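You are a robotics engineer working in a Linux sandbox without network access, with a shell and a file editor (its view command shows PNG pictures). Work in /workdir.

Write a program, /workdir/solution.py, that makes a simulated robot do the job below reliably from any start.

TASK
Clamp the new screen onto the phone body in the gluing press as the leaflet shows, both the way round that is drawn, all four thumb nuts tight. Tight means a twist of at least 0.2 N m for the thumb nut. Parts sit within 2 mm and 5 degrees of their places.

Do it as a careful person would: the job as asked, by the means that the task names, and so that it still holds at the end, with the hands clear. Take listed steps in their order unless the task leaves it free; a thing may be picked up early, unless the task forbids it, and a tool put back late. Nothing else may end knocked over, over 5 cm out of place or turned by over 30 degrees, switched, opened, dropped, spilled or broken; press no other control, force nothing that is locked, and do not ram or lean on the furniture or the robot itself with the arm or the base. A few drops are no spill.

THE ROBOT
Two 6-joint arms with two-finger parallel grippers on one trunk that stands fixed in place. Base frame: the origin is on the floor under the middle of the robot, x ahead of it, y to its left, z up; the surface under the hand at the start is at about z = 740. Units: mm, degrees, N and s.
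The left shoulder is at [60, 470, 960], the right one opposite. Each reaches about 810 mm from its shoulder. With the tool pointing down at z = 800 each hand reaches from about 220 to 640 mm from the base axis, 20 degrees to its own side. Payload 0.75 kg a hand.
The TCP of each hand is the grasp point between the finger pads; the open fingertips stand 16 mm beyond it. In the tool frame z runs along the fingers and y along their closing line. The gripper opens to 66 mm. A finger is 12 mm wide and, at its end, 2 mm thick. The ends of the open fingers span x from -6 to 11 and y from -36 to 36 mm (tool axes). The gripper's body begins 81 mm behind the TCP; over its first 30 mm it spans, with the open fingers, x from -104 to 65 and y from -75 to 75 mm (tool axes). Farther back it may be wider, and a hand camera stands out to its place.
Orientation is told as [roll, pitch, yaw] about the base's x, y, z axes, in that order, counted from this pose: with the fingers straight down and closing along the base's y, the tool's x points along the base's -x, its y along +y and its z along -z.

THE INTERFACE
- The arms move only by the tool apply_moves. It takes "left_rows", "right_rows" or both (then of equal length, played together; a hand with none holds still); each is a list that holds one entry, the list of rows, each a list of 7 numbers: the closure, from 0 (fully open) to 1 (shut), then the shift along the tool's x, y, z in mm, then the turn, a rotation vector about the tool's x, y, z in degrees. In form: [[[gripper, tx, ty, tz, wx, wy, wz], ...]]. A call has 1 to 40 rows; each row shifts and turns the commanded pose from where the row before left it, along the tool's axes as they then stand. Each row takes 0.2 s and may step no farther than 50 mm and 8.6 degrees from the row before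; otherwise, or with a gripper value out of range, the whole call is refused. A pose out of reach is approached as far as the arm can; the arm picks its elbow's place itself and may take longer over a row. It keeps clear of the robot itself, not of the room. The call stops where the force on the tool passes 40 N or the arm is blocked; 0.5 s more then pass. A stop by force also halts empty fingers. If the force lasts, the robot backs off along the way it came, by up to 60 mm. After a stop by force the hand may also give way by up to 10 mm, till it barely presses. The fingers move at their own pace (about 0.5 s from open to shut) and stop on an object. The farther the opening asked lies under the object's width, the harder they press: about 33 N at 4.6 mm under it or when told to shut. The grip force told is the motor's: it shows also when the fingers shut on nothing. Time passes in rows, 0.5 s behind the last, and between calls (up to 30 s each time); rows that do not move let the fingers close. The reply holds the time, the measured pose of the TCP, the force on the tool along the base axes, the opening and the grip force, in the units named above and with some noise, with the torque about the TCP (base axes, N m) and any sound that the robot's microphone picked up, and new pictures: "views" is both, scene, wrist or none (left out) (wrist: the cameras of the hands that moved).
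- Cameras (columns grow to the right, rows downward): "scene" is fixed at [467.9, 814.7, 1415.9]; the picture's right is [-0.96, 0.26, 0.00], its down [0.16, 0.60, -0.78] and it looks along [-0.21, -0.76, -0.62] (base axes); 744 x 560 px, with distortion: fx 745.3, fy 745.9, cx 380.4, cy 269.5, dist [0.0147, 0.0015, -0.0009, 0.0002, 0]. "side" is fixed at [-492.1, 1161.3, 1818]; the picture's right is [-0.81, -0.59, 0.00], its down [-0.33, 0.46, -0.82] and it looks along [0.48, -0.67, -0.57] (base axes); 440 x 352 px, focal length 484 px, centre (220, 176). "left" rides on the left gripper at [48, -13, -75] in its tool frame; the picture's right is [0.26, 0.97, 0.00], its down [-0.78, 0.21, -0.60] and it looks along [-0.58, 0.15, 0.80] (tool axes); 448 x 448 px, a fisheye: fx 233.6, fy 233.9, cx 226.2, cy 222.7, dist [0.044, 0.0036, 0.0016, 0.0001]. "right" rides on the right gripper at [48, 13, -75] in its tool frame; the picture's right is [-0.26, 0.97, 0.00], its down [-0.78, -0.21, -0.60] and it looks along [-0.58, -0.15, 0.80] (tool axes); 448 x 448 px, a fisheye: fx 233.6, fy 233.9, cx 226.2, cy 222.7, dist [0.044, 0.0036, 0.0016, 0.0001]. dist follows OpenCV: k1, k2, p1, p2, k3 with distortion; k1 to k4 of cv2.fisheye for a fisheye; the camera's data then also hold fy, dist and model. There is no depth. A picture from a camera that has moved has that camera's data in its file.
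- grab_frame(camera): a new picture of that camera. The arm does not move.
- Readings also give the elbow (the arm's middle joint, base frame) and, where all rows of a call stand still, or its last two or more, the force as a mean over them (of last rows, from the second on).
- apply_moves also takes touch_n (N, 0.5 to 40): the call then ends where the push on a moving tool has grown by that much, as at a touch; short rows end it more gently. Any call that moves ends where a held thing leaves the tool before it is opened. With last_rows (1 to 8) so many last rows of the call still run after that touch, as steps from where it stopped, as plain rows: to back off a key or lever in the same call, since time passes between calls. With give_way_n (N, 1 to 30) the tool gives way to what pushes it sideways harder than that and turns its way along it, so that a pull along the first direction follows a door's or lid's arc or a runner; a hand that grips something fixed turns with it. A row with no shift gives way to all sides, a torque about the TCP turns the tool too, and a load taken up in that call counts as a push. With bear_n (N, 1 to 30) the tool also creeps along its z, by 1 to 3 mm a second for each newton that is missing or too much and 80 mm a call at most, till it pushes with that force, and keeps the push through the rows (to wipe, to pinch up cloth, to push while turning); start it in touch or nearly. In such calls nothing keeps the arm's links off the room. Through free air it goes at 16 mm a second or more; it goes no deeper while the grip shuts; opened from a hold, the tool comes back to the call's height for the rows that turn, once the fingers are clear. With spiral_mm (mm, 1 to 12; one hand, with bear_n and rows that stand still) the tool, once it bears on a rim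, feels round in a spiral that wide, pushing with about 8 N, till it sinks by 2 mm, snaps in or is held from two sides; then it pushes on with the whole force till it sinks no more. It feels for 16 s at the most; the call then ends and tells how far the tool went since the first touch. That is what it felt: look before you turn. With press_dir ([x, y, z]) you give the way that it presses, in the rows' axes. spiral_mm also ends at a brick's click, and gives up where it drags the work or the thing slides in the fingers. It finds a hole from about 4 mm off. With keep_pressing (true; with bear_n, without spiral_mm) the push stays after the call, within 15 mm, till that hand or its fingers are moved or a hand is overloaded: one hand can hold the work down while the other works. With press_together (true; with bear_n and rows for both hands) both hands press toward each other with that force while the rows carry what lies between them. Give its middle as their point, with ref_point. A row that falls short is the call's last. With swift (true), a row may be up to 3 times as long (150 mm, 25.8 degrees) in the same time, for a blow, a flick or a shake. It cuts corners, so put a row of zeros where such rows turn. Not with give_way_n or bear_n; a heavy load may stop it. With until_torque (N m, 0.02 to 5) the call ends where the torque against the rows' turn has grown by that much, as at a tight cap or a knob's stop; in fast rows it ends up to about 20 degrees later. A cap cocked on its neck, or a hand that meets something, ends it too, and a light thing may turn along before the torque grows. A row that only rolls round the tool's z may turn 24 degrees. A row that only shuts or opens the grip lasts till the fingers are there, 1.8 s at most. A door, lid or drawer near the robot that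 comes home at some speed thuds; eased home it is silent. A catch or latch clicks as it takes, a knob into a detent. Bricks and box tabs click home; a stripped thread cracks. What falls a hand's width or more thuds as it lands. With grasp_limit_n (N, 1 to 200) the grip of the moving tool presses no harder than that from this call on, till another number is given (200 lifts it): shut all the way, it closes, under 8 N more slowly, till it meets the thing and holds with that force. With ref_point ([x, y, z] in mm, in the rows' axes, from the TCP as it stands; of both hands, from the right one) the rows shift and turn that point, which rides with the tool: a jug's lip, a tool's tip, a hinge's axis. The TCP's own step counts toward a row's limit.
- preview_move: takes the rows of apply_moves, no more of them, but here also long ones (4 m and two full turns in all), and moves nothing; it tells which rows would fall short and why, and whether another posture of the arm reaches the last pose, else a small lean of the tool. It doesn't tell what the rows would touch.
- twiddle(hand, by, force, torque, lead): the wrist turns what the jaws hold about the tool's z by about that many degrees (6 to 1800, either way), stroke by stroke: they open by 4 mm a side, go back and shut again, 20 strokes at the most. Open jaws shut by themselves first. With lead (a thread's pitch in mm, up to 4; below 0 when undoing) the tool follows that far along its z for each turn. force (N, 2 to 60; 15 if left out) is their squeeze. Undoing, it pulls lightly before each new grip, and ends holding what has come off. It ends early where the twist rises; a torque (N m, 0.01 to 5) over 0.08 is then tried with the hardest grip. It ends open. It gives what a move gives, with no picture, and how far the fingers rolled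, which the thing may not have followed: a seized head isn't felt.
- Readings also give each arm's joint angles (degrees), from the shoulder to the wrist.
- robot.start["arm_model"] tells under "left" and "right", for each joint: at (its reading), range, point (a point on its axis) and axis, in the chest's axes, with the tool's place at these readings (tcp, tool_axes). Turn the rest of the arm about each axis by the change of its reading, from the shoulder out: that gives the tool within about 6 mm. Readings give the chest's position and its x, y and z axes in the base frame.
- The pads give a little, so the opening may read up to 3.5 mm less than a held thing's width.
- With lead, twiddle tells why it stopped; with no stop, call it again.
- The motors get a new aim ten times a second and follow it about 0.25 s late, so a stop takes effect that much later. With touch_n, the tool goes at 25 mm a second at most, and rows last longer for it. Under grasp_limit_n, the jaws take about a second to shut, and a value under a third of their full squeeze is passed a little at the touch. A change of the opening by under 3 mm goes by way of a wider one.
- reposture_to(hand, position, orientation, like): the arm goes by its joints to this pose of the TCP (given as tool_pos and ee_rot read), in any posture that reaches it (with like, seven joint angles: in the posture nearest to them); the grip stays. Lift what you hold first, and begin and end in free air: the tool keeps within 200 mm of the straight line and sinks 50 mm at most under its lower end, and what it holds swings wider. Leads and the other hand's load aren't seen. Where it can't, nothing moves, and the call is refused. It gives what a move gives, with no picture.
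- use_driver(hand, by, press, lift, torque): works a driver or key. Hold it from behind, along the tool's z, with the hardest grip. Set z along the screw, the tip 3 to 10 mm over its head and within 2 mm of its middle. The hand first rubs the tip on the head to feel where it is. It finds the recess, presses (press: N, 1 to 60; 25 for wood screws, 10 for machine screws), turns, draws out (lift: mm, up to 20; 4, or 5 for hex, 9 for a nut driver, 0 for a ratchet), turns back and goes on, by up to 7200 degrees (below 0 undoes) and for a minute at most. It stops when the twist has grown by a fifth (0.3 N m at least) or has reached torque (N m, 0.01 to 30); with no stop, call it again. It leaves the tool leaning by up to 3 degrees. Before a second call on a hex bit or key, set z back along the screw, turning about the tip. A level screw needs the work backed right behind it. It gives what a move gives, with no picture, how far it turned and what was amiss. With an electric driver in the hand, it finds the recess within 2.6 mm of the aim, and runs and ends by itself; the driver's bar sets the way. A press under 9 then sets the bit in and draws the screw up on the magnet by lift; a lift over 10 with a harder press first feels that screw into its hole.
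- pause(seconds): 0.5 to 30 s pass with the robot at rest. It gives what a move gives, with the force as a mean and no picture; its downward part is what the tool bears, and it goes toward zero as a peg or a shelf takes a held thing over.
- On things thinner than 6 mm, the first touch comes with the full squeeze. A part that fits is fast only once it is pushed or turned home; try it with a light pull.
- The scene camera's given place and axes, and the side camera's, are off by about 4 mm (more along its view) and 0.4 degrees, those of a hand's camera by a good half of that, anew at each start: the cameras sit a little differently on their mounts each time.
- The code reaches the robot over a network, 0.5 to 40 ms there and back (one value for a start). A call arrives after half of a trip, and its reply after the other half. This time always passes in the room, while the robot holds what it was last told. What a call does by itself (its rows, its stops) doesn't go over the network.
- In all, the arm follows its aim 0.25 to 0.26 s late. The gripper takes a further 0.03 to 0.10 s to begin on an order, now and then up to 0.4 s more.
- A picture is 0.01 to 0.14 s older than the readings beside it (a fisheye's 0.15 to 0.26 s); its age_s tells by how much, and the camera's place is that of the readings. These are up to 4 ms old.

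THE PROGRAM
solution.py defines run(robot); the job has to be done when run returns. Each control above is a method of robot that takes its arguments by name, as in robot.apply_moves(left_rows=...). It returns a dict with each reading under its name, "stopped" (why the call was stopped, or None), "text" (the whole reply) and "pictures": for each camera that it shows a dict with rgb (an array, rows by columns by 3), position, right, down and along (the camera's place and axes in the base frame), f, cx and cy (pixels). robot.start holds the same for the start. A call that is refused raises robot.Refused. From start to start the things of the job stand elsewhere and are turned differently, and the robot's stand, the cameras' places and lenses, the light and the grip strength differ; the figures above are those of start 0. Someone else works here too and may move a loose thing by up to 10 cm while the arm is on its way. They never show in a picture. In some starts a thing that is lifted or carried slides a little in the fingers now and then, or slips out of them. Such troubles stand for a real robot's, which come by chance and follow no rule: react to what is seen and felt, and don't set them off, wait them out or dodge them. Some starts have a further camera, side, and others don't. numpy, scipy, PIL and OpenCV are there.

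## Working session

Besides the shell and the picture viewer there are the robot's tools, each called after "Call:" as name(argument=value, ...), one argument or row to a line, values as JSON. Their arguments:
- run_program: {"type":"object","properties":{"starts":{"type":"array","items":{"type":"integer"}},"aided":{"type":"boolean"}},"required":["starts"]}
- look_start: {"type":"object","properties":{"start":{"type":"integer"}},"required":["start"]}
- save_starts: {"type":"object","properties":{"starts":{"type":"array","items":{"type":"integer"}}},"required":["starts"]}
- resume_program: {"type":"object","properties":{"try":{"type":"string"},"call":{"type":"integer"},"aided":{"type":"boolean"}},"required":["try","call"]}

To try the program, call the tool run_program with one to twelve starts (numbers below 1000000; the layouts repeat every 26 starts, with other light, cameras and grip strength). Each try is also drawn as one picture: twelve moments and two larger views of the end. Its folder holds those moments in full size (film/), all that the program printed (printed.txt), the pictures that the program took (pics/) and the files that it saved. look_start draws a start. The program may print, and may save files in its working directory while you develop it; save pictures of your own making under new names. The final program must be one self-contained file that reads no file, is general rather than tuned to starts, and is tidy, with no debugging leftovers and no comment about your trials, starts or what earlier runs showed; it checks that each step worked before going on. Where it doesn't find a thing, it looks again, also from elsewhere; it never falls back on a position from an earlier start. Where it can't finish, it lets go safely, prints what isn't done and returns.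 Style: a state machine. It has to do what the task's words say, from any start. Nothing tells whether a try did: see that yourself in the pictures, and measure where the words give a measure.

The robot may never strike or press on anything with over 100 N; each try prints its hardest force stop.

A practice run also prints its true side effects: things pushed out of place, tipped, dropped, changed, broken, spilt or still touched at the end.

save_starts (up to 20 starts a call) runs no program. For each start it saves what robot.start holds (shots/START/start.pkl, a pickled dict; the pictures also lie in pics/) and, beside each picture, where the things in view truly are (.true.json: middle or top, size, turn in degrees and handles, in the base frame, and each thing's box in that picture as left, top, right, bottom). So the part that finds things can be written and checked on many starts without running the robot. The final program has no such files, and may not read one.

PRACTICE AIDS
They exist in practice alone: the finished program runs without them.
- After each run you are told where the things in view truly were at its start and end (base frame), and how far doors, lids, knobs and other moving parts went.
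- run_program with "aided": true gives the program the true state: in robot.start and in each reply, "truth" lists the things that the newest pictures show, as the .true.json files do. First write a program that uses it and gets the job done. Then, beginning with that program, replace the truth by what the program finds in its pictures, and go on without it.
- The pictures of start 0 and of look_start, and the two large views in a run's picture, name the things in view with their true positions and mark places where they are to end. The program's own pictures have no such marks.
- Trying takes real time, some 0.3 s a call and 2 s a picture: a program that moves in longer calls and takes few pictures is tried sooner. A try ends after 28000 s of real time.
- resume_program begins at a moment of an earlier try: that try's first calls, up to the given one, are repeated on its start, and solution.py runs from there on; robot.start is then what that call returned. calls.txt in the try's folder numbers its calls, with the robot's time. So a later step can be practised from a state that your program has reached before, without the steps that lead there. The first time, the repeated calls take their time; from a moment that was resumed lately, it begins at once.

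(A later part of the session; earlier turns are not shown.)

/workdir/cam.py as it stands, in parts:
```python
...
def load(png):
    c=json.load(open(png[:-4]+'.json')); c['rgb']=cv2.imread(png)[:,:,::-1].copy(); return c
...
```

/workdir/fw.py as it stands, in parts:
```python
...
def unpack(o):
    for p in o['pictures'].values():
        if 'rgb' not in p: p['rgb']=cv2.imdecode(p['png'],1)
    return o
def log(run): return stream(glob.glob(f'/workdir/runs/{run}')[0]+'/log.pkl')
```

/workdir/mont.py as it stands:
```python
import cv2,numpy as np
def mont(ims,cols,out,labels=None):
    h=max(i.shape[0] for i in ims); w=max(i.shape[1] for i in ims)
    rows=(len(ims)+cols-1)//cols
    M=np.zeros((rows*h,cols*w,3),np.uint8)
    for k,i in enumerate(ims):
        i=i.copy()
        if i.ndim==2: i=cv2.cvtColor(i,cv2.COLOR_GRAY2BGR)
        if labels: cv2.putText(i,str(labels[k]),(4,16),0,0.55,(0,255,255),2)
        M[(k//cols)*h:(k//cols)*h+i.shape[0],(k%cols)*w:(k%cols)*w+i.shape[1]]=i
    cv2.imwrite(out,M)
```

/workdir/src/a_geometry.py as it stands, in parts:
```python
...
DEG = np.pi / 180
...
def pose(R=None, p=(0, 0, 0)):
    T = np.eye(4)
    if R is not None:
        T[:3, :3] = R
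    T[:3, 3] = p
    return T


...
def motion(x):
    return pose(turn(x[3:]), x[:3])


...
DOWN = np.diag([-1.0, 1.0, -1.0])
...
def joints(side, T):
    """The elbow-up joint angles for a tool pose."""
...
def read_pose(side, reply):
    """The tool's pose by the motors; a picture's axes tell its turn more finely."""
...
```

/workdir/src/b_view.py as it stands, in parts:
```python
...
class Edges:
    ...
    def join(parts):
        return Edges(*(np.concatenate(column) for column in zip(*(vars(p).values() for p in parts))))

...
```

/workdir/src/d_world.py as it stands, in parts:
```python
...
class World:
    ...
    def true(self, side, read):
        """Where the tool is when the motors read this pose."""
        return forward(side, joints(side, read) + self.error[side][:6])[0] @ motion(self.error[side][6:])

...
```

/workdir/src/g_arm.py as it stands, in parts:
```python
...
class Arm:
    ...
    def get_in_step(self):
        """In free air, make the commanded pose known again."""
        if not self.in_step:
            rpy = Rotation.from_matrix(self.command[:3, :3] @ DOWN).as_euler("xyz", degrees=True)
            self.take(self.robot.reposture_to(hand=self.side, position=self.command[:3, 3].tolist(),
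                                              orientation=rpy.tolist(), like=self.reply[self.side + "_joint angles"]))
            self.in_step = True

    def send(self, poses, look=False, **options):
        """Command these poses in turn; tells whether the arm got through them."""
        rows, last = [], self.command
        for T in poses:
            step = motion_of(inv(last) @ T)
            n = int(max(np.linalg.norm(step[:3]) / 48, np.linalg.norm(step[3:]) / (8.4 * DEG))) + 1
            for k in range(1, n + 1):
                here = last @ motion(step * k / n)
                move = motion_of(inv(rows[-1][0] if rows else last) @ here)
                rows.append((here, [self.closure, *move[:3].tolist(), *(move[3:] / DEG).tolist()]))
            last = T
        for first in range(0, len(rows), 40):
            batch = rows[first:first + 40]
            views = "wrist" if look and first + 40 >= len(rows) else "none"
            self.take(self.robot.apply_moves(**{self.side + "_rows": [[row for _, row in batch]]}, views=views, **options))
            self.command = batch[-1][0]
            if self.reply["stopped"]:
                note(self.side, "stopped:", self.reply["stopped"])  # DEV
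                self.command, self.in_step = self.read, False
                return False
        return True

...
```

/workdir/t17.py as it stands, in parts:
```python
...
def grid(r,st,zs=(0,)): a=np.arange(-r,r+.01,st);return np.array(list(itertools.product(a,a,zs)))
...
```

```bash
cd /workdir; cat dev.py fw.py exp.py t17.py t20.py
```

```text
# ======== development hooks
import pickle, time, os
np.set_printoptions(precision=2, suppress=True, linewidth=200)
_DEV = {"n": 0, "clock": 0.0, "t0": time.process_time()}


def note(*a, detail=False, show=False):
    s = "%d %.0fs " % (_DEV["n"], _DEV["clock"]) + " ".join("%.2f" % x if isinstance(x, float) else str(x) for x in a)
    with open("notes.txt", "a") as f:
        f.write(s + "\n")
    if show:
        print(s)


def keep(tag, **data):
    with open("keep.pkl", "ab") as f:
        pickle.dump((tag, _DEV["n"], data), f)


class Logged:
    def __init__(self, robot):
        self._r = robot
        self.start = robot.start
        self.Refused = robot.Refused
        self._log("start", {}, robot.start)

    def _log(self, name, kw, o):
        d = {k: v for k, v in o.items() if k != "pictures"}
        d["pictures"] = {k: dict({a: b for a, b in p.items() if a != "rgb"}, png=cv2.imencode(".png", p["rgb"])[1]) for k, p in o["pictures"].items()}
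        d["call"] = (name, kw)
        _DEV["clock"] = o.get("clock", _DEV["clock"])
        with open("log.pkl", "ab") as f:
            pickle.dump(d, f)

    def __getattr__(self, name):
        def call(**kw):
            o = getattr(self._r, name)(**kw)
            _DEV["n"] += 1
            self._log(name, kw, o)
            return o
        return call


_run = run


def run(robot):
    try:
        _run(Logged(robot))
    finally:
        print("cpu %.0f s" % (time.process_time() - _DEV["t0"]))
import glob,pickle,sys,time,os
for _f in sorted(glob.glob('/workdir/src/[a-y]_*.py')): exec(compile(open(_f).read(),_f,'exec'))
from mont import mont
np.set_printoptions(precision=2,suppress=True,linewidth=180)
def draw(v,sc=2,crop=None,gam=.7):
    im=(255*(v.lens['rgb'][:,:,::-1]/255.)**gam).astype(np.uint8)
    im=cv2.resize(im,None,fx=sc,fy=sc,interpolation=cv2.INTER_CUBIC)
    uv,ok=v.debug[:2]
    for u,a in zip(uv,ok): cv2.circle(im,tuple(((u+.5)*sc*16-8).astype(int)),14,(0,255,0) if a else (0,0,255),-1,cv2.LINE_AA,4)
    if crop:
        c=((uv.min(0)+uv.max(0))/2*sc).astype(int);r=int(crop*sc)
        im=cv2.copyMakeBorder(im,r,r,r,r,0)[c[1]:c[1]+2*r,c[0]:c[0]+2*r]
    return im
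def rect(v,X,z,x0,x1,y0,y1,s,gam=.8):
    xs,ys=np.meshgrid(np.arange(x0,x1,1/s),np.arange(y1,y0,-1/s))
    uv=v.project(carry(X,np.stack([xs,ys,xs*0+z],-1)))
    im=View.sample(np.ascontiguousarray(v.lens['rgb'][:,:,::-1]),uv,cv2.INTER_CUBIC)
    return (255*(im/255.)**gam).astype(np.uint8)
def note(*a,**k): pass
def keep(*a,**k): pass
def stream(p):
    out=[]
    with open(p,'rb') as f:
        while True:
            try: out.append(pickle.load(f))
            except (EOFError,pickle.UnpicklingError): return out
def unpack(o):
    for p in o['pictures'].values():
        if 'rgb' not in p: p['rgb']=cv2.imdecode(p['png'],1)
    return o
def log(run): return stream(glob.glob(f'/workdir/runs/{run}')[0]+'/log.pkl')
def hand_pose(p,yaw=0,tilt=0): return pose(rz(yaw*DEG)@ry(-tilt*DEG)@DOWN,p)
def run(robot):
    W=World();A={h:Arm(robot,h,W) for h in HANDS}
    for h in HANDS:
        W.calibrate(View(h,robot.start));A[h].get_in_step();note(A[h].reply['text'])
    A['left'].move(hand_pose((300,330,960)))
    for h,s in (('right',-1),('left',1)):
        a=A[h]
        for p,t in (((330,s*230,930),0),((430,s*230,920),18),((400,s*60,920),10),((320,s*80,920),0)):
            T=hand_pose(p,0,t);a.move(T,look=True);note(h,a.miss(T,TIP)/[1,1,1,DEG,DEG,DEG],a.lag/DEG)
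        if robot.start['clock']==0:
          for p in ((430,s*100,830),(380,s*60,830),(330,s*200,830),(440,s*150,830)):
            T=hand_pose(p,0,0);a.move(shifted(T,30*UP),T);note('settled',a.settle(T,TIP))
            T=shifted(T,-8*UP);a.move(T,speed=20);note('down',a.miss(T,TIP)/[1,1,1,DEG,DEG,DEG])
        o=robot.grab_frame(camera=h);note(o.keys())
        a.move(hand_pose((300,s*330,960)))
exec(open('fw.py').read())
BE=Edges.join([drawn(oblong(220,110,14),2.5,(0,.6,0)),drawn([(-106.6,0,14),(-84,-13.25,14),(-84,13.25,14)],1.5,(0,.15,0))]);BASE=lambda eye:BE
def search(v,model,X0,shifts,turns):
    e=model(inv(X0)[:3,3])[::3];best=(-1,None)
    g=[cv2.GaussianBlur(cv2.Sobel(v.colour,cv2.CV_32F,*d)/8,(0,0),1.2)*v.free[...,None] for d in ((1,0),(0,1))]
    for a in turns:
        X=X0@pose(rz(a));uv,n=v.normals(X,e)
        uv=v.project(carry(X,e.point[None]+shifts[:,None]))
        s=(v.sample(g[0],uv)*n[:,:1]+v.sample(g[1],uv)*n[:,1:])*e.step
        s=np.minimum(np.where(e.signed,s.sum(2),np.linalg.norm(s,axis=2)),2).sum(1);i=s.argmax()
        if s[i]>best[0]: best=(s[i],X@pose(None,shifts[i]))
    return best[1]
def grid(r,st,zs=(0,)): a=np.arange(-r,r+.01,st);return np.array(list(itertools.product(a,a,zs)))
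out={};res={}
if __name__=='__main__':
 ims=[]
 for st in (0,3,8,13):
  L=pickle.load(open(f'runs/005_start{st}/log.pkl','rb'));W=World()
  B=[t for t in L[0]['truth'] if t['name']=='press base'][0]
  TB=pose(rz(np.radians(B['yaw'])),B['centre'][:2]+[740])
  W.calibrate(View('left',L[2]));W.suppose('press',TB,spread(.4,.4,.2,.1,.1,.3))
  for i in list(range(19,7,-1))+[21]:
    v=View('left',L[i]);v.hide_fingers(W.mount['left']);W.travel('left',v.read)
    X0,S,H=W.expect(v,'press');t=time.time()
    start=search(v,BASE,X0,grid(24,2,(-10,-5,0,5,10)),np.arange(-6,7,1.5)*DEG) if i==19 else search(v,BASE,X0,grid(6,1.5),np.arange(-2,3,1)*DEG)
    f=v.fit(BASE,X0,S,start);d=motion_of(inv(X0)@f.X);W.absorb(v,'press',f)
    print(st,i,round(f.share,2),f.count,round(np.std(v.debug[2][v.debug[1]]),2),d/[1,1,1,DEG,DEG,DEG],round(d@np.linalg.solve(S,d),1),W.error['left'][:6]/DEG,round(time.time()-t,2))
    uv,ok,miss,e,n,tg,fd=v.debug;k=np.linalg.norm(v.project(carry(f.X,e.point+.1*e.outward))-uv,axis=1)*10
    for stp,o,m,kk,a in zip(e.step,e.outward,miss,k,fd&(abs(miss)<1.5)):
      if a: res.setdefault(str(np.round(o,1))+str(stp[1]),[]).append(m/kk)
    if st==3 and i<20: ims.append(draw(v,1.1))
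  out[st]=W
 print({k:(round(np.mean(v),2),len(v)) for k,v in res.items()})
 mont(ims,4,'v/a.png');pickle.dump({k:(w.mount,w.error,w.cov) for k,w in out.items()},open('w17.pkl','wb'))
exec(open('t17.py').read().split('out={}')[0])
from scipy.optimize import minimize
cal=pickle.load(open('w17.pkl','rb'))
def block(p):
    w,l,h,c,ch,hr,o,o2=p
    prof=[(0,0),(w,0),(w,h),(c,h),(0,h-ch)]
    a=np.array([(x,y,z) for x,z in prof for y in (-l,w)]);
    return Shape([a,a[:,[1,0,2]]],1.2,(.3,0,0),marks=[drawn(ring(hr,h,12,cc),2,(.6,0,0)) for cc in ((o,-o2),(-o2,o))])
def nut(p):
    r,zh,h,rc,hr=p
    return Shape([prism(ring(r,zh),h-zh),prism(ring(rc,0,16),zh)],1.7,(0,.1,-.1),marks=[drawn(ring(hr,h,16),2,(.3,0,0))])
def washer(p):
    r,h,hr=p
    return Shape([prism(ring(r,0),h)],2,(-.3,0,0),marks=[drawn(ring(hr,h,16),2,(.3,0,0))])
P0={'corner block':(block,[13,16,17,2,2.5,2.7,7.8,8]),'thumb nut':(nut,[13.3,6,14,7,4.2]),'nylon washer':(washer,[10,4,4.5])}
data={k:[] for k in P0};ims=[]
for st in (0,3,8,13):
  L=pickle.load(open(f'runs/005_start{st}/log.pkl','rb'));W=World();W.calibrate(View('right',L[29]))
  for i in range(29,48):
    if 'right' not in L[i]['pictures']: continue
    v=View('right',L[i]);v.hide_fingers(W.mount['right']);W.travel('right',v.read)
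    for t in L[0]['truth']:
      if t['name'] not in P0 or t['tilt']>2 or np.hypot(*(np.array(t['centre'][:2])-v.read[:2,3]))>45: continue
      f,p=P0[t['name']];m=f(p);first=not any(len(d) and d[-1][0]==st for d in data.values())
      best=None
      for k in range(4 if f is block else 1):
        T=pose(rz((t['yaw']+90*k)*DEG),t['centre'][:2]+[t['foot_top_z'][0]])
        W.suppose('thing',T,spread(1,1,.3,.2,.2,1));X0,S,H=W.expect(v,'thing')
        s=search(v,m,X0,grid(24 if first else 8,1.5,(-6,0,6) if first else (0,)),np.array([-3,0,3])*DEG)
        ft=v.fit(m,X0,S,s,reaches=(4,3,2,2))
        if best is None or ft.count>best[0].count: best=(ft,T,k,v.debug,X0,S)
      ft,T,k,v.debug,X0,S=best;W.suppose('thing',T,spread(1,1,.3,.2,.2,1))
      if ft.share>.5: W.absorb(v,'thing',ft);data[t['name']].append((st,v,ft.X,X0,S))
      if st in (0,3): ims.append(draw(v,3,45))
      print(st,i,t['name'],k,round(ft.share,2),ft.count,motion_of(inv(X0)@ft.X)/[1,1,1,DEG,DEG,DEG])
mont(ims[:35],7,'v/a.png')
for n,(f,p) in list(P0.items())[:1]:
    def cost(p):
        m=f(p);c=0
        for st,v,X,X0,S in data[n]:
            ft=v.fit(m,X0,S+spread(.5,.5,.5,.2,.2,.2),X,reaches=(2,2));ms=v.debug[2];fd=v.debug[6]
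            d=motion_of(inv(X0)@ft.X)
            c+=np.mean(np.where(fd,np.minimum(ms**2,1),1))+d@np.linalg.solve(S,d)*.003
        return c/len(data[n])
    p=np.array(p,float);r=minimize(cost,p,method='Nelder-Mead',options=dict(maxfev=300,initial_simplex=np.vstack([p,p+.3*np.eye(len(p))])))
    print(n,r.x,cost(p),r.fun)
```

```bash
cd /workdir; cat mont.py; ls runs/007_start2/pics | head -30; cat > t23.py <<'E'
exec(open('fw.py').read())
ims=[]
for st in (2,14):
    L=log(f'007_start{st}')
    for o in L[1:]:
        unpack(o)
        for k,p in o['pictures'].items():
            ims.append(np.ascontiguousarray(p['rgb'][:,:,::-1]))
print(len(ims))
mont(ims[:10]+ims[10:20],5,'v/a.png')
E
python t23.py
```

```text
import cv2,numpy as np
def mont(ims,cols,out,labels=None):
    h=max(i.shape[0] for i in ims); w=max(i.shape[1] for i in ims)
    rows=(len(ims)+cols-1)//cols
    M=np.zeros((rows*h,cols*w,3),np.uint8)
    for k,i in enumerate(ims):
        i=i.copy()
        if i.ndim==2: i=cv2.cvtColor(i,cv2.COLOR_GRAY2BGR)
        if labels: cv2.putText(i,str(labels[k]),(4,16),0,0.55,(0,255,255),2)
        M[(k//cols)*h:(k//cols)*h+i.shape[0],(k%cols)*w:(k%cols)*w+i.shape[1]]=i
    cv2.imwrite(out,M)
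000_left.json
000_left.png
000_right.json
000_right.png
000_scene.json
000_scene.png
000_side.json
000_side.png
004_right.json
004_right.png
006_right.json
006_right.png
007_right.json
007_right.png
008_right.json
008_right.png
046_right.json
046_right.png
048_left.json
048_left.png
049_left.json
049_left.png
051_left.json
051_left.png
052_left.json
052_left.png
075_left.json
075_left.png
20
```

View /workdir/start0/pics/000_scene.png

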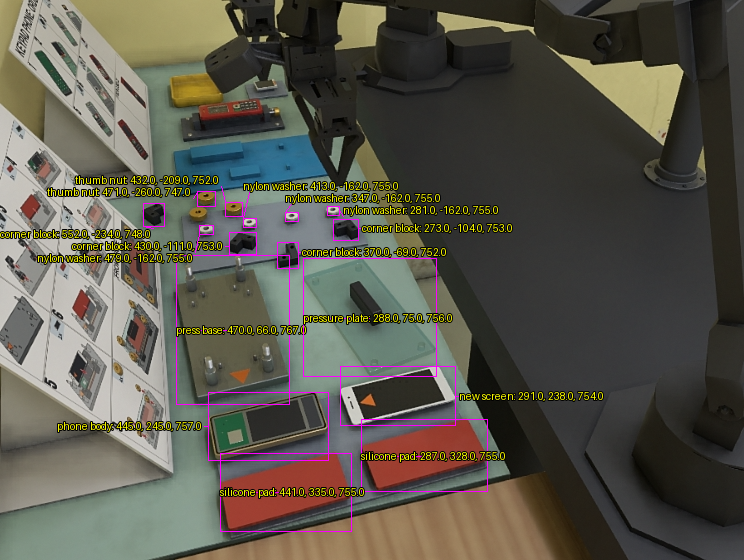

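View /workdir/v/a.png

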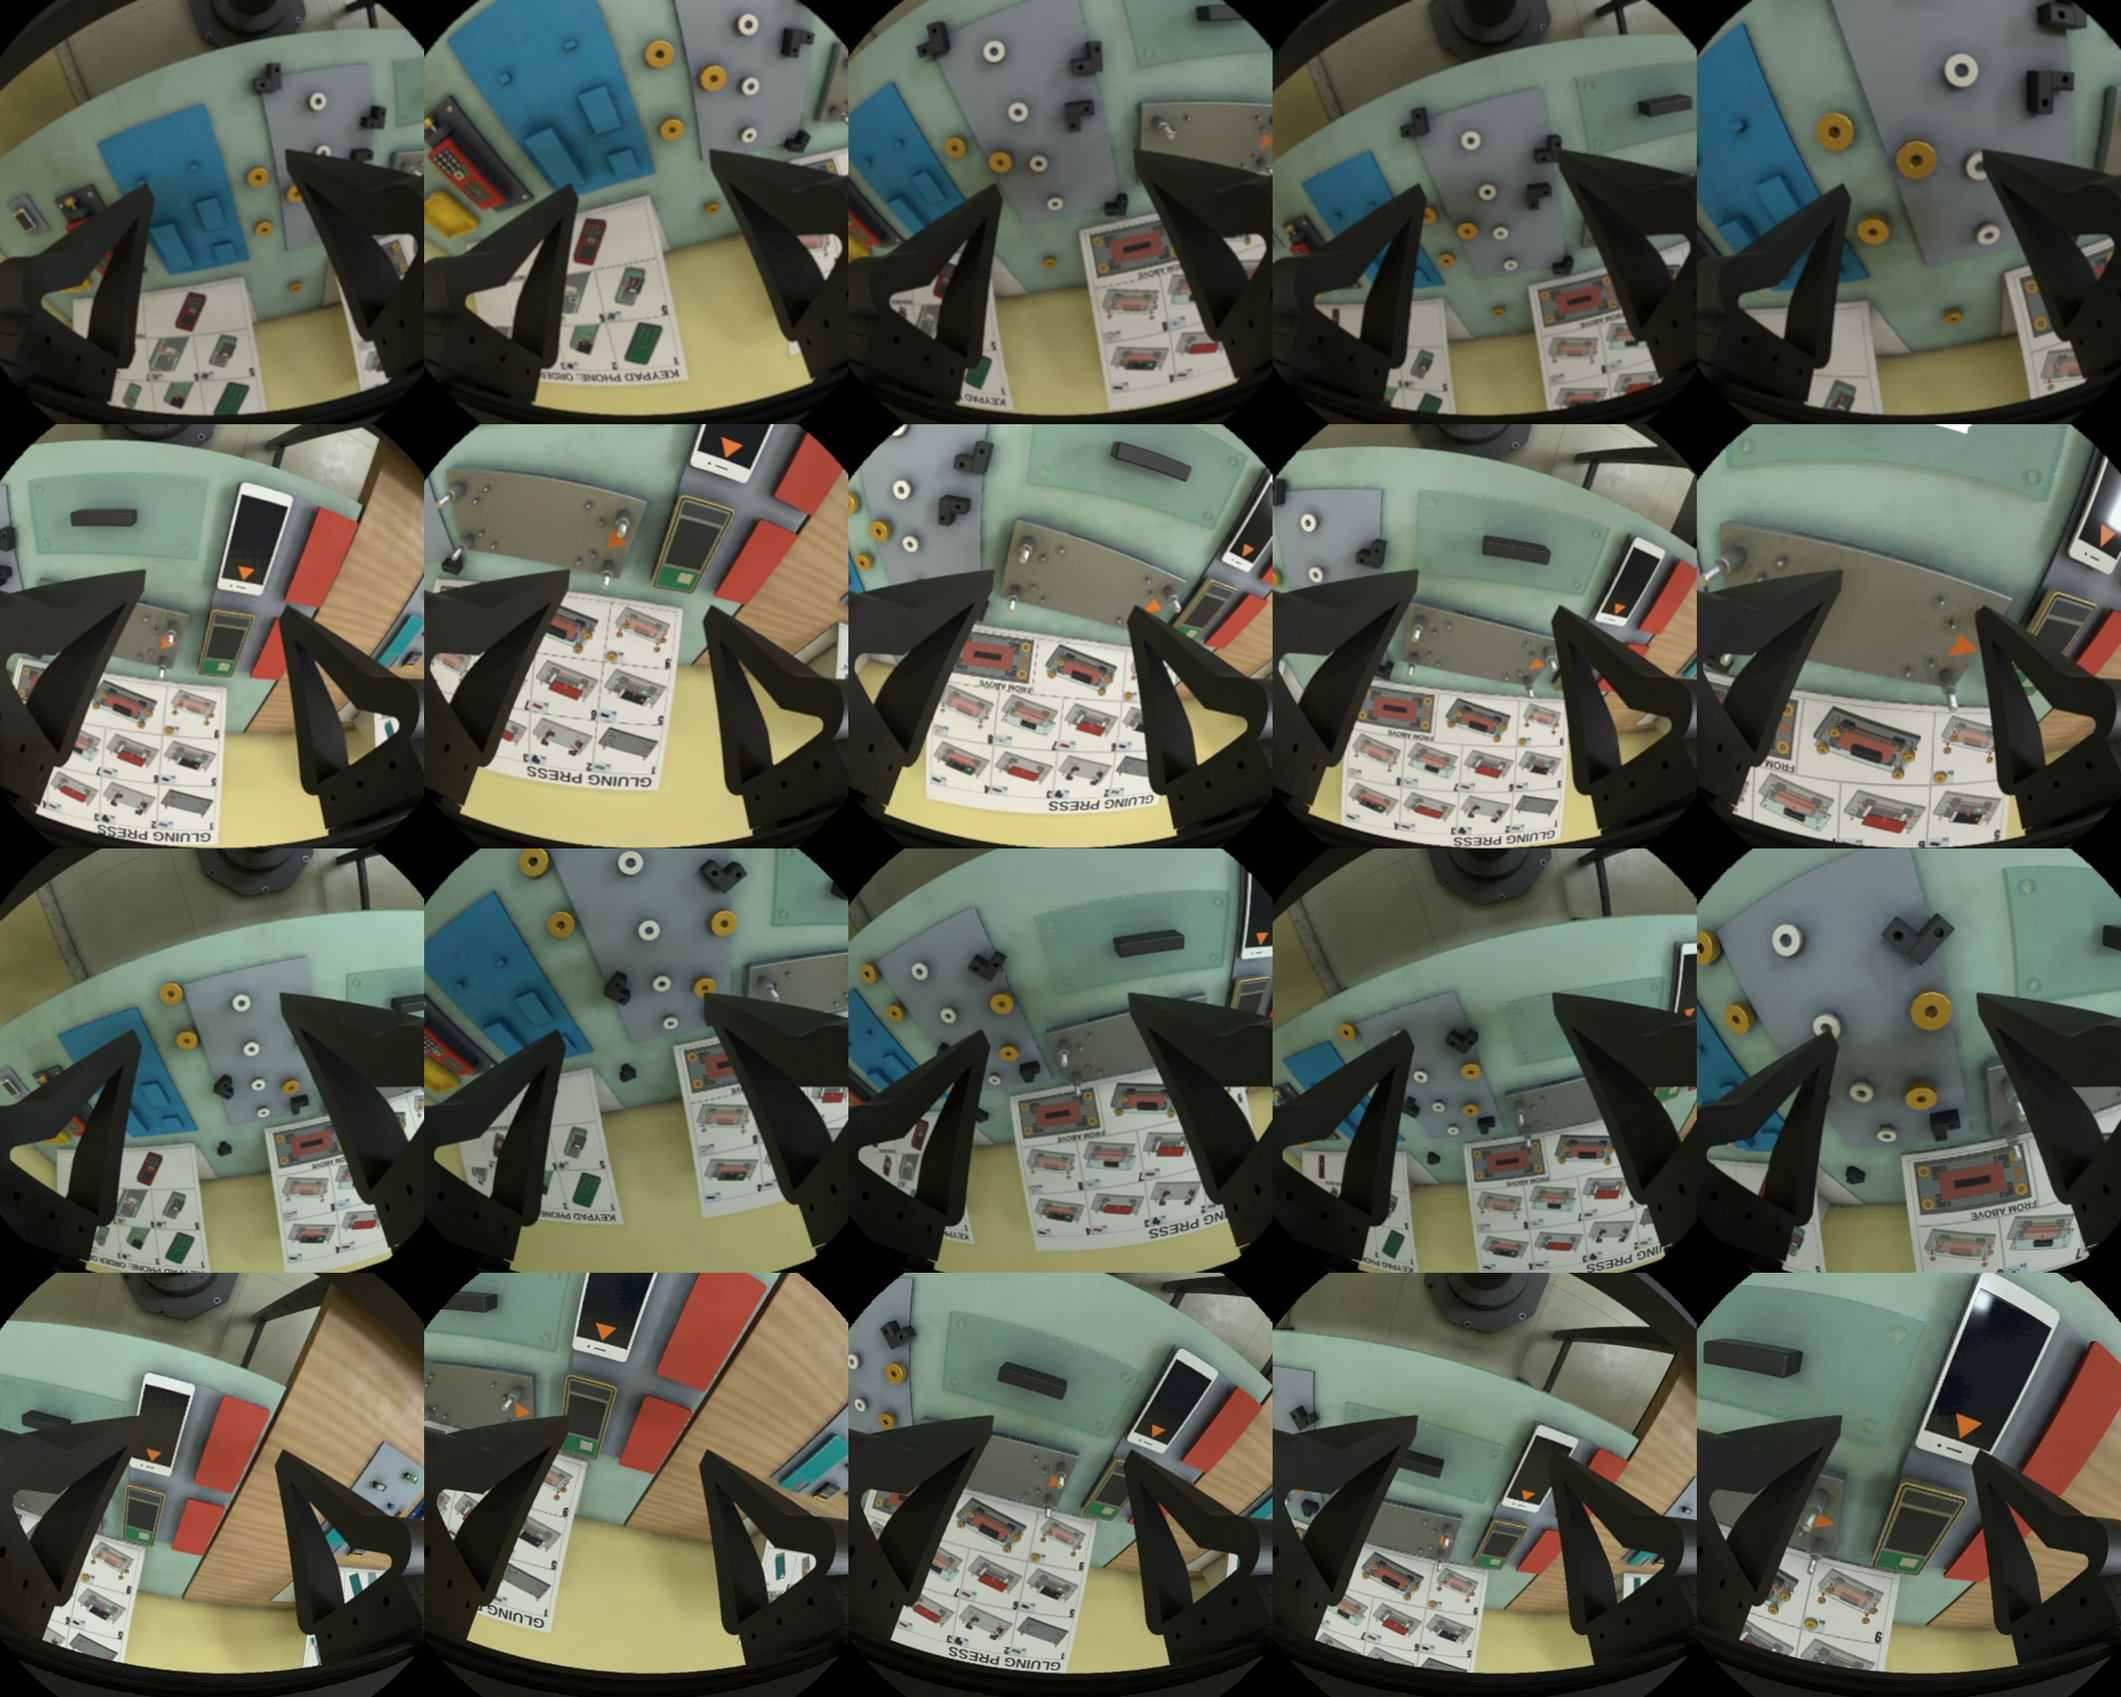

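```bash
cd /workdir; cat t11.py; python - <<'E'
import json,glob
for s in (0,14):
    seen={}
    for f in glob.glob(f'shots/{s}/pics/*.true.json'):
        d=json.load(open(f))
        d=d if isinstance(d,list) else d.get('things',d)
        for t in d:
            seen[(t['name'],tuple(t['centre']))]=t
    print(s)
    for k,t in sorted(seen.items()): print({a:b for a,b in t.items() if a not in('box',)})
E
```

```text
import json,sys,numpy as np
sys.path.insert(0,'lib')
from kin import *
def truth(s):
    T=json.load(open(f'/workdir/shots/{s}/pics/000_scene.true.json'))
    return T if isinstance(T,list) else T.get('things',T)
if __name__=='__main__':
  for s in range(26):
    T=truth(s);g=lambda n:[t for t in T if t['name']==n]
    B=g('press base')[0];P=g('pressure plate')[0]
    R=rz(np.radians(B['yaw']));c=np.array(B['centre'])
    d=lambda p,h:np.hypot(*(np.array(p)[:2]-SH[h][:2]))
    st=[c+R@[a,b,0] for a in (-92,92) for b in (-35,35)];st.sort(key=lambda p:(p[1]>c[1],p[0]))
    bl=[c+R@[a,b,0] for a in (-68,68) for b in (-34,34)];bl.sort(key=lambda p:(p[1]>c[1],p[0]))
    print(s,c[:2],B['yaw'],'plate',np.array(P['centre'][:2])-c[:2],P['yaw'],'studs',[(int(d(p,'left')),int(d(p,'right'))) for p in st],'ctr',int(d(c,'left')),int(d(c,'right')),'blk',[int(d(t['centre'],'right')) for t in g('corner block')],'nut',[int(d(t['centre'],'right')) for t in g('thumb nut')],'wash',[int(d(t['centre'],'right')) for t in g('nylon washer')][-1])
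0
{'name': 'corner block', 'centre': [273.0, -104.0, 753.0], 'size': [29.0, 29.0, 17.0], 'yaw': -167.0, 'tilt': 0, 'foot_top_z': [745.0, 762.0]}
{'name': 'corner block', 'centre': [370.0, -69.0, 752.0], 'size': [29.0, 29.0, 17.0], 'yaw': 93.0, 'tilt': 16, 'foot_top_z': [740.0, 764.0]}
{'name': 'corner block', 'centre': [430.0, -111.0, 753.0], 'size': [29.0, 29.0, 17.0], 'yaw': -127.0, 'tilt': 0, 'foot_top_z': [745.0, 762.0]}
{'name': 'corner block', 'centre': [552.0, -234.0, 748.0], 'size': [29.0, 29.0, 17.0], 'yaw': -60.0, 'tilt': 0, 'foot_top_z': [740.0, 757.0]}
{'name': 'new screen', 'centre': [291.0, 238.0, 754.0], 'size': [126.0, 58.0, 3.0], 'yaw': -177.0, 'tilt': 0, 'foot_top_z': [753.0, 756.0]}
{'name': 'nylon washer', 'centre': [281.0, -162.0, 755.0], 'size': [20.0, 20.0, 4.0], 'yaw': -90.0, 'tilt': 0, 'foot_top_z': [753.0, 757.0]}
{'name': 'nylon washer', 'centre': [347.0, -162.0, 755.0], 'size': [20.0, 20.0, 4.0], 'yaw': -90.0, 'tilt': 0, 'foot_top_z': [753.0, 757.0]}
{'name': 'nylon washer', 'centre': [413.0, -162.0, 755.0], 'size': [20.0, 20.0, 4.0], 'yaw': -90.0, 'tilt': 0, 'foot_top_z': [753.0, 757.0]}
{'name': 'nylon washer', 'centre': [479.0, -162.0, 755.0], 'size': [20.0, 20.0, 4.0], 'yaw': -90.0, 'tilt': 0, 'foot_top_z': [753.0, 757.0]}
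{'name': 'phone body', 'centre': [445.0, 245.0, 757.0], 'size': [126.0, 58.0, 8.0], 'yaw': -177.0, 'tilt': 0, 'foot_top_z': [753.0, 761.0]}
{'name': 'press base', 'centre': [470.0, 66.0, 767.0], 'size': [220.0, 110.0, 55.0], 'yaw': -87.0, 'tilt': 0, 'foot_top_z': [740.0, 795.0]}
{'name': 'pressure plate', 'centre': [288.0, 75.0, 756.0], 'size': [212.0, 94.0, 32.0], 'yaw': -78.0, 'tilt': 0, 'foot_top_z': [740.0, 772.0]}
{'name': 'silicone pad', 'centre': [287.0, 328.0, 755.0], 'size': [126.0, 58.0, 5.0], 'yaw': 3.0, 'tilt': 0, 'foot_top_z': [753.0, 758.0]}
{'name': 'silicone pad', 'centre': [441.0, 335.0, 755.0], 'size': [126.0, 58.0, 5.0], 'yaw': 3.0, 'tilt': 0, 'foot_top_z': [753.0, 758.0]}
{'name': 'thumb nut', 'centre': [432.0, -209.0, 752.0], 'size': [27.0, 27.0, 14.0], 'yaw': 49.0, 'tilt': 0, 'foot_top_z': [745.0, 759.0]}
{'name': 'thumb nut', 'centre': [471.0, -260.0, 747.0], 'size': [27.0, 27.0, 14.0], 'yaw': -70.0, 'tilt': 0, 'foot_top_z': [740.0, 754.0]}
14
{'name': 'corner block', 'centre': [403.0, -133.0, 753.0], 'size': [29.0, 29.0, 17.0], 'yaw': -55.0, 'tilt': 0, 'foot_top_z': [745.0, 762.0]}
{'name': 'corner block', 'centre': [507.0, -259.0, 753.0], 'size': [29.0, 29.0, 17.0], 'yaw': -141.0, 'tilt': 0, 'foot_top_z': [745.0, 762.0]}
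{'name': 'corner block', 'centre': [581.0, -148.0, 753.0], 'size': [29.0, 29.0, 17.0], 'yaw': -180.0, 'tilt': 0, 'foot_top_z': [745.0, 762.0]}
{'name': 'corner block', 'centre': [685.0, -308.0, 748.0], 'size': [29.0, 29.0, 17.0], 'yaw': 19.0, 'tilt': 0, 'foot_top_z': [740.0, 757.0]}
{'name': 'new screen', 'centre': [396.0, 187.0, 754.0], 'size': [126.0, 58.0, 3.0], 'yaw': -179.0, 'tilt': 0, 'foot_top_z': [753.0, 756.0]}
{'name': 'nylon washer', 'centre': [381.0, -212.0, 755.0], 'size': [20.0, 20.0, 4.0], 'yaw': -90.0, 'tilt': 0, 'foot_top_z': [753.0, 757.0]}
{'name': 'nylon washer', 'centre': [447.0, -212.0, 755.0], 'size': [20.0, 20.0, 4.0], 'yaw': -90.0, 'tilt': 0, 'foot_top_z': [753.0, 757.0]}
{'name': 'nylon washer', 'centre': [513.0, -212.0, 755.0], 'size': [20.0, 20.0, 4.0], 'yaw': -90.0, 'tilt': 0, 'foot_top_z': [753.0, 757.0]}
{'name': 'nylon washer', 'centre': [579.0, -212.0, 755.0], 'size': [20.0, 20.0, 4.0], 'yaw': -90.0, 'tilt': 0, 'foot_top_z': [753.0, 757.0]}
{'name': 'phone body', 'centre': [550.0, 189.0, 757.0], 'size': [126.0, 58.0, 8.0], 'yaw': -179.0, 'tilt': 0, 'foot_top_z': [753.0, 761.0]}
{'name': 'press base', 'centre': [566.0, 7.0, 767.0], 'size': [220.0, 110.0, 55.0], 'yaw': -88.0, 'tilt': 0, 'foot_top_z': [740.0, 795.0]}
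{'name': 'pressure plate', 'centre': [424.0, 32.0, 756.0], 'size': [212.0, 94.0, 32.0], 'yaw': -91.0, 'tilt': 0, 'foot_top_z': [740.0, 772.0]}
{'name': 'silicone pad', 'centre': [395.0, 277.0, 755.0], 'size': [126.0, 58.0, 5.0], 'yaw': 1.0, 'tilt': 0, 'foot_top_z': [753.0, 758.0]}
{'name': 'silicone pad', 'centre': [549.0, 279.0, 755.0], 'size': [126.0, 58.0, 5.0], 'yaw': 1.0, 'tilt': 0, 'foot_top_z': [753.0, 758.0]}
{'name': 'thumb nut', 'centre': [415.0, -290.0, 747.0], 'size': [27.0, 27.0, 14.0], 'yaw': 139.0, 'tilt': 0, 'foot_top_z': [740.0, 754.0]}
{'name': 'thumb nut', 'centre': [454.0, -138.0, 752.0], 'size': [27.0, 27.0, 14.0], 'yaw': 163.0, 'tilt': 0, 'foot_top_z': [745.0, 759.0]}
```

```bash
cd /workdir; cat > t24.py <<'E'
exec(open('fw.py').read())
import matplotlib; matplotlib.use('Agg'); import matplotlib.pyplot as plt
fig,ax=plt.subplots(6,4,figsize=(20,16))
for c,(st,h) in enumerate(((2,'right'),(9,'left'),(14,'right'),(22,'left'))):
    L=log(f'007_start{st}');cmd=None;Q=[];C=[]
    for o in L:
        n,kw=o['call']
        if n=='reposture_to' and kw['hand']==h:
            cmd=pose(Rotation.from_euler('xyz',kw['orientation'],degrees=True).as_matrix()@DOWN,kw['position'])
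        elif n=='apply_moves' and h+'_rows' in kw:
            for r in kw[h+'_rows'][0]: cmd=cmd@motion(np.r_[r[1:4],np.array(r[4:])*DEG])
        else: continue
        Q.append(joints(h,read_pose(h,o))/DEG);C.append(joints(h,cmd)/DEG)
    Q=np.array(Q);C=np.array(C)
    for j in range(6):
        dq=np.diff(Q[:,j],prepend=Q[0,j]);dc=np.diff(C[:,j],prepend=C[0,j])
        ax[j,c].plot(C[:,j]-Q[:,j],'k.-');ax[j,c].bar(np.arange(len(Q))-.2,np.clip(dq,-1,1),.4,color='g');ax[j,c].bar(np.arange(len(Q))+.2,np.clip(dc,-1,1),.4,color='r');ax[j,c].grid()
plt.tight_layout();plt.savefig('v/a.png',dpi=90)
E
python t24.py
```

```text
Traceback (most recent call last):
  File "/workdir/t24.py", line 2, in <module>
    import matplotlib; matplotlib.use('Agg'); import matplotlib.pyplot as plt
    ^^^^^^^^^^^^^^^^^
ModuleNotFoundError: No module named 'matplotlib'
```

```bash
cd /workdir; cat > t24.py <<'E'
exec(open('fw.py').read())
def trace(L,h):
    cmd=None;Q=[];C=[];N=[]
    for i,o in enumerate(L):
        n,kw=o['call']
        if n=='reposture_to' and kw['hand']==h:
            cmd=pose(Rotation.from_euler('xyz',kw['orientation'],degrees=True).as_matrix()@DOWN,kw['position'])
        elif n=='apply_moves' and h+'_rows' in kw and cmd is not None:
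            for r in kw[h+'_rows'][0]: cmd=cmd@motion(np.r_[r[1:4],np.array(r[4:])*DEG])
        else: continue
        Q.append(joints(h,read_pose(h,o))/DEG);C.append(joints(h,cmd)/DEG);N.append(i)
    return np.array(Q),np.array(C),N
if __name__=='__main__':
  for st,h in ((2,'right'),(9,'left')):
    Q,C,N=trace(log(f'007_start{st}'),h)
    for i in range(5,min(len(Q),30)):
        print(N[i],' | '.join('%5.2f %5.2f %5.2f'%(np.clip(C[i,j]-C[i-1,j],-9,9),np.clip(Q[i,j]-Q[i-1,j],-9,9),C[i,j]-Q[i,j]) for j in range(6)))
E
python t24.py
```

```text
8 -9.00 -9.00 -0.15 |  9.00  9.00 -0.52 | -9.00 -9.00  0.41 | -0.41 -0.34  0.02 | -5.95 -5.19 -0.53 | -9.00 -9.00 -0.13
9 -0.04 -0.03 -0.16 | -1.17  0.01 -1.70 | -1.73 -0.68 -0.63 |  0.29  0.23  0.09 |  1.27  0.88 -0.15 | -0.00 -0.11 -0.01
10 -0.02 -0.09 -0.09 | -0.11 -0.09 -1.73 | -0.30 -0.05 -0.88 | -0.23 -0.00 -0.14 |  0.36  0.15  0.06 |  0.00 -0.09  0.08
11  0.31  0.13  0.09 | -0.08  0.02 -1.82 | -0.09 -0.45 -0.51 | -0.05 -0.23  0.04 | -0.58 -0.49 -0.03 | -0.00  0.21 -0.14
12 -0.21  0.01 -0.12 | -0.03 -0.05 -1.79 |  0.97  0.37  0.09 |  0.27  0.15  0.15 |  0.74  0.39  0.33 |  0.00 -0.05 -0.09
13 -0.07 -0.03 -0.17 |  0.11 -0.00 -1.68 |  1.53  1.49  0.12 | -0.00  0.08  0.08 | -2.87 -2.27 -0.28 | -0.07 -0.05 -0.10
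14  7.36  7.31 -0.11 |  0.43 -1.17 -0.08 |  0.81  1.67 -0.73 | -0.08 -0.02  0.02 |  0.55 -0.01  0.28 |  7.24  7.11  0.03
15 -0.27 -0.07 -0.31 | -1.55 -0.03 -1.60 | -0.66 -0.20 -1.19 | -0.17 -0.09 -0.06 |  0.15  0.16  0.27 |  0.00  0.16 -0.13
16 -0.20 -0.24 -0.26 | -0.12  0.03 -1.75 | -0.43 -0.51 -1.11 | -0.00 -0.17  0.11 |  0.08  0.36 -0.01 | -0.20 -0.18 -0.15
17  0.00 -0.07 -0.19 | -0.06 -0.06 -1.75 | -0.20 -0.61 -0.70 |  0.25  0.18  0.18 |  0.00  0.30 -0.31 |  0.00 -0.15 -0.01
18  0.32  0.07  0.06 |  1.70  0.04 -0.09 |  1.17  1.12 -0.65 | -0.00 -0.03  0.21 | -0.10 -0.81  0.40 | -0.00 -0.01  0.01
19  0.00 -0.01  0.07 | -1.50 -0.02 -1.57 | -0.60 -0.36 -0.89 |  0.04  0.12  0.12 |  0.20  0.72 -0.12 |  0.00  0.04 -0.03
20 -0.00  0.00  0.07 | -0.07 -0.02 -1.62 | -0.26 -0.54 -0.60 | -0.26  0.04 -0.18 | -0.54 -0.30 -0.36 | -0.00 -0.01 -0.02
21  0.01 -0.00  0.08 |  2.28  0.82 -0.17 |  1.35  1.24 -0.49 | -0.11 -0.16 -0.13 | -0.85 -1.54  0.33 |  0.05  0.06 -0.02
22 -7.21 -7.04 -0.09 | -9.00 -9.00 -0.37 |  9.00  9.00  0.27 |  0.05 -0.05 -0.04 | -9.00 -9.00 -0.36 | -7.06 -7.20  0.11
23  0.18  0.14 -0.05 | -1.19  0.02 -1.58 | -1.28 -0.48 -0.53 |  0.31  0.10  0.17 |  0.79  0.68 -0.24 |  0.13  0.48 -0.23
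24 -0.11 -0.05 -0.12 | -0.05 -0.12 -1.51 | -0.19 -0.12 -0.60 |  0.00  0.09  0.08 | -0.14 -0.11 -0.27 | -0.24 -0.30 -0.17
25 -0.06 -0.01 -0.17 | -0.00 -0.01 -1.50 |  1.05 -0.03  0.48 | -0.25 -0.09 -0.08 |  0.00  0.11 -0.39 |  0.00 -0.05 -0.12
26 -0.05 -0.03 -0.18 | -0.00 -0.03 -1.47 |  0.15  0.30  0.32 |  0.00 -0.00 -0.07 | -0.07  0.01 -0.47 |  0.00 -0.03 -0.09
27 -0.03 -0.05 -0.16 | -0.02 -0.08 -1.41 |  0.00  0.14  0.19 | -0.00 -0.00 -0.07 | -0.24 -0.20 -0.50 |  0.00 -0.05 -0.04
28  0.24 -0.05  0.13 |  0.00 -0.01 -1.41 |  0.00  0.01  0.18 | -0.00  0.09 -0.17 | -0.21 -0.07 -0.64 | -0.00 -0.11  0.07
29  0.07  0.22 -0.02 |  2.27  1.01 -0.15 |  0.59  0.71  0.06 | -0.09 -0.28  0.02 | -1.46 -1.93 -0.17 |  0.26  0.50 -0.18
30 -5.13 -4.87 -0.28 |  9.00  9.00 -0.38 | -9.00 -9.00  0.42 |  0.39  0.24  0.17 |  9.00  9.00 -0.44 | -5.00 -4.62 -0.56
31 -0.14 -0.25 -0.18 | -1.17  0.00 -1.56 | -1.38 -0.09 -0.87 | -0.31 -0.10 -0.03 |  0.83  0.29  0.09 | -0.44 -0.70 -0.30
32  0.31  0.08  0.05 | -0.08 -0.02 -1.62 | -0.17 -0.54 -0.50 |  0.27  0.03  0.21 |  0.06  0.28 -0.13 |  0.48 -0.03  0.22
41 -2.89 -2.81 -0.03 | -9.00 -8.21 -1.87 |  9.00  9.00  0.18 | -8.36 -8.08 -0.29 |  0.48  0.76  0.14 | -0.84 -0.85  0.12
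42  9.00  9.00  0.08 |  9.00  9.00 -0.49 | -9.00 -9.00  0.15 | -0.07 -0.14 -0.22 | -5.90 -5.49 -0.28 |  9.00  9.00  0.25
43 -0.25 -0.01 -0.16 | -1.01  0.00 -1.50 | -1.30 -0.60 -0.54 | -0.07  0.00 -0.28 |  0.82  0.60 -0.06 |  0.11  0.19  0.17
44 -0.07 -0.19 -0.05 | -0.06  0.01 -1.57 | -0.25 -0.43 -0.37 | -0.06 -0.00 -0.35 |  0.30  0.42 -0.17 |  0.00 -0.08  0.25
45  0.24  0.01  0.17 | -0.00  0.04 -1.61 |  0.76  0.06  0.33 | -0.05 -0.45  0.06 | -0.21 -0.10 -0.28 | -0.00  0.28 -0.03
46  0.07  0.05  0.20 | -0.02 -0.05 -1.58 |  0.05  0.12  0.27 |  0.42  0.30  0.17 |  0.00 -0.07 -0.21 | -0.24 -0.36  0.10
47  0.03  0.01  0.22 |  1.65  0.24 -0.18 |  1.13  1.72 -0.33 |  0.08  0.38 -0.13 | -1.96 -2.17 -0.00 |  0.11 -0.14  0.34
48 -7.36 -7.14  0.01 | -1.31 -0.97 -0.51 |  0.81 -0.01  0.49 | -0.31 -0.45  0.00 |  0.58  1.18 -0.60 | -7.21 -6.76 -0.10
49  0.23 -0.02  0.26 | -0.89 -0.03 -1.37 | -1.35 -0.41 -0.45 |  0.26  0.18  0.08 |  0.00 -0.32 -0.28 | -0.00 -0.09 -0.01
50  0.12  0.19  0.19 |  0.00  0.03 -1.40 |  0.82  0.43 -0.06 |  0.00 -0.03  0.11 |  0.96  0.31  0.37 |  0.00 -0.20  0.19
51 -0.26 -0.00 -0.07 | -0.07 -0.14 -1.33 | -0.81 -0.25 -0.63 | -0.00  0.07  0.04 |  0.00  0.47 -0.10 |  0.22  0.17  0.24
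52 -0.03 -0.17  0.08 |  0.00  0.05 -1.38 |  0.97  0.31  0.04 | -0.21 -0.05 -0.11 | -0.53 -0.58 -0.05 | -0.00  0.05  0.19
53  0.16  0.02  0.21 | -0.05 -0.04 -1.39 | -0.86 -0.01 -0.82 | -0.00 -0.15  0.04 |  0.00  0.03 -0.08 |  0.00  0.08  0.11
54  0.09  0.07  0.23 | -0.03 -0.03 -1.39 | -0.07 -0.03 -0.86 |  0.21  0.09  0.16 | -0.14 -0.00 -0.22 |  0.00  0.14 -0.04
55  0.04  0.09  0.19 |  1.72  0.41 -0.09 |  1.68  1.39 -0.56 |  0.04 -0.00  0.20 | -1.35 -1.80  0.23 | -0.23 -0.31  0.05
56  6.95  7.20 -0.06 | -9.00 -9.00 -0.27 |  9.00  9.00  0.15 |  0.04  0.04  0.20 | -9.00 -9.00 -0.30 |  7.28  7.48 -0.15
57 -0.17 -0.05 -0.19 | -1.09 -0.03 -1.34 | -0.99 -0.08 -0.75 | -0.32  0.09 -0.21 | -0.09 -0.25 -0.15 | -0.22 -0.11 -0.27
58 -0.13 -0.24 -0.08 | -0.00 -0.06 -1.28 | -0.04 -0.03 -0.76 | -0.08 -0.09 -0.21 |  0.47  0.02  0.31 | -0.15 -0.68  0.26
59  0.07  0.00 -0.00 |  2.09  1.19 -0.37 |  1.32  0.45  0.10 | -0.00 -0.00 -0.20 | -1.74 -1.22 -0.22 |  0.28  0.10  0.44
60  5.06  4.83  0.23 |  9.00  9.00 -0.36 | -9.00 -9.00  0.21 |  0.00 -0.04 -0.16 |  9.00  9.00 -0.42 |  4.90  5.15  0.19
61  0.11  0.09  0.25 | -1.03 -0.04 -1.34 | -1.06 -0.10 -0.76 |  0.34  0.05  0.13 | -0.04 -0.22 -0.23 |  0.00  0.17  0.02
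62  0.05  0.10  0.20 |  1.72  0.65 -0.27 |  1.42  0.70 -0.04 |  0.00  0.10  0.03 | -1.05 -1.15 -0.13 | -0.05 -0.14  0.11
64  9.00  9.00  0.40 | -9.00 -9.00 -0.68 |  9.00  9.00 -0.06 | -0.10  0.06 -0.13 |  7.34  7.09  0.11 |  9.00  9.00  0.33
```

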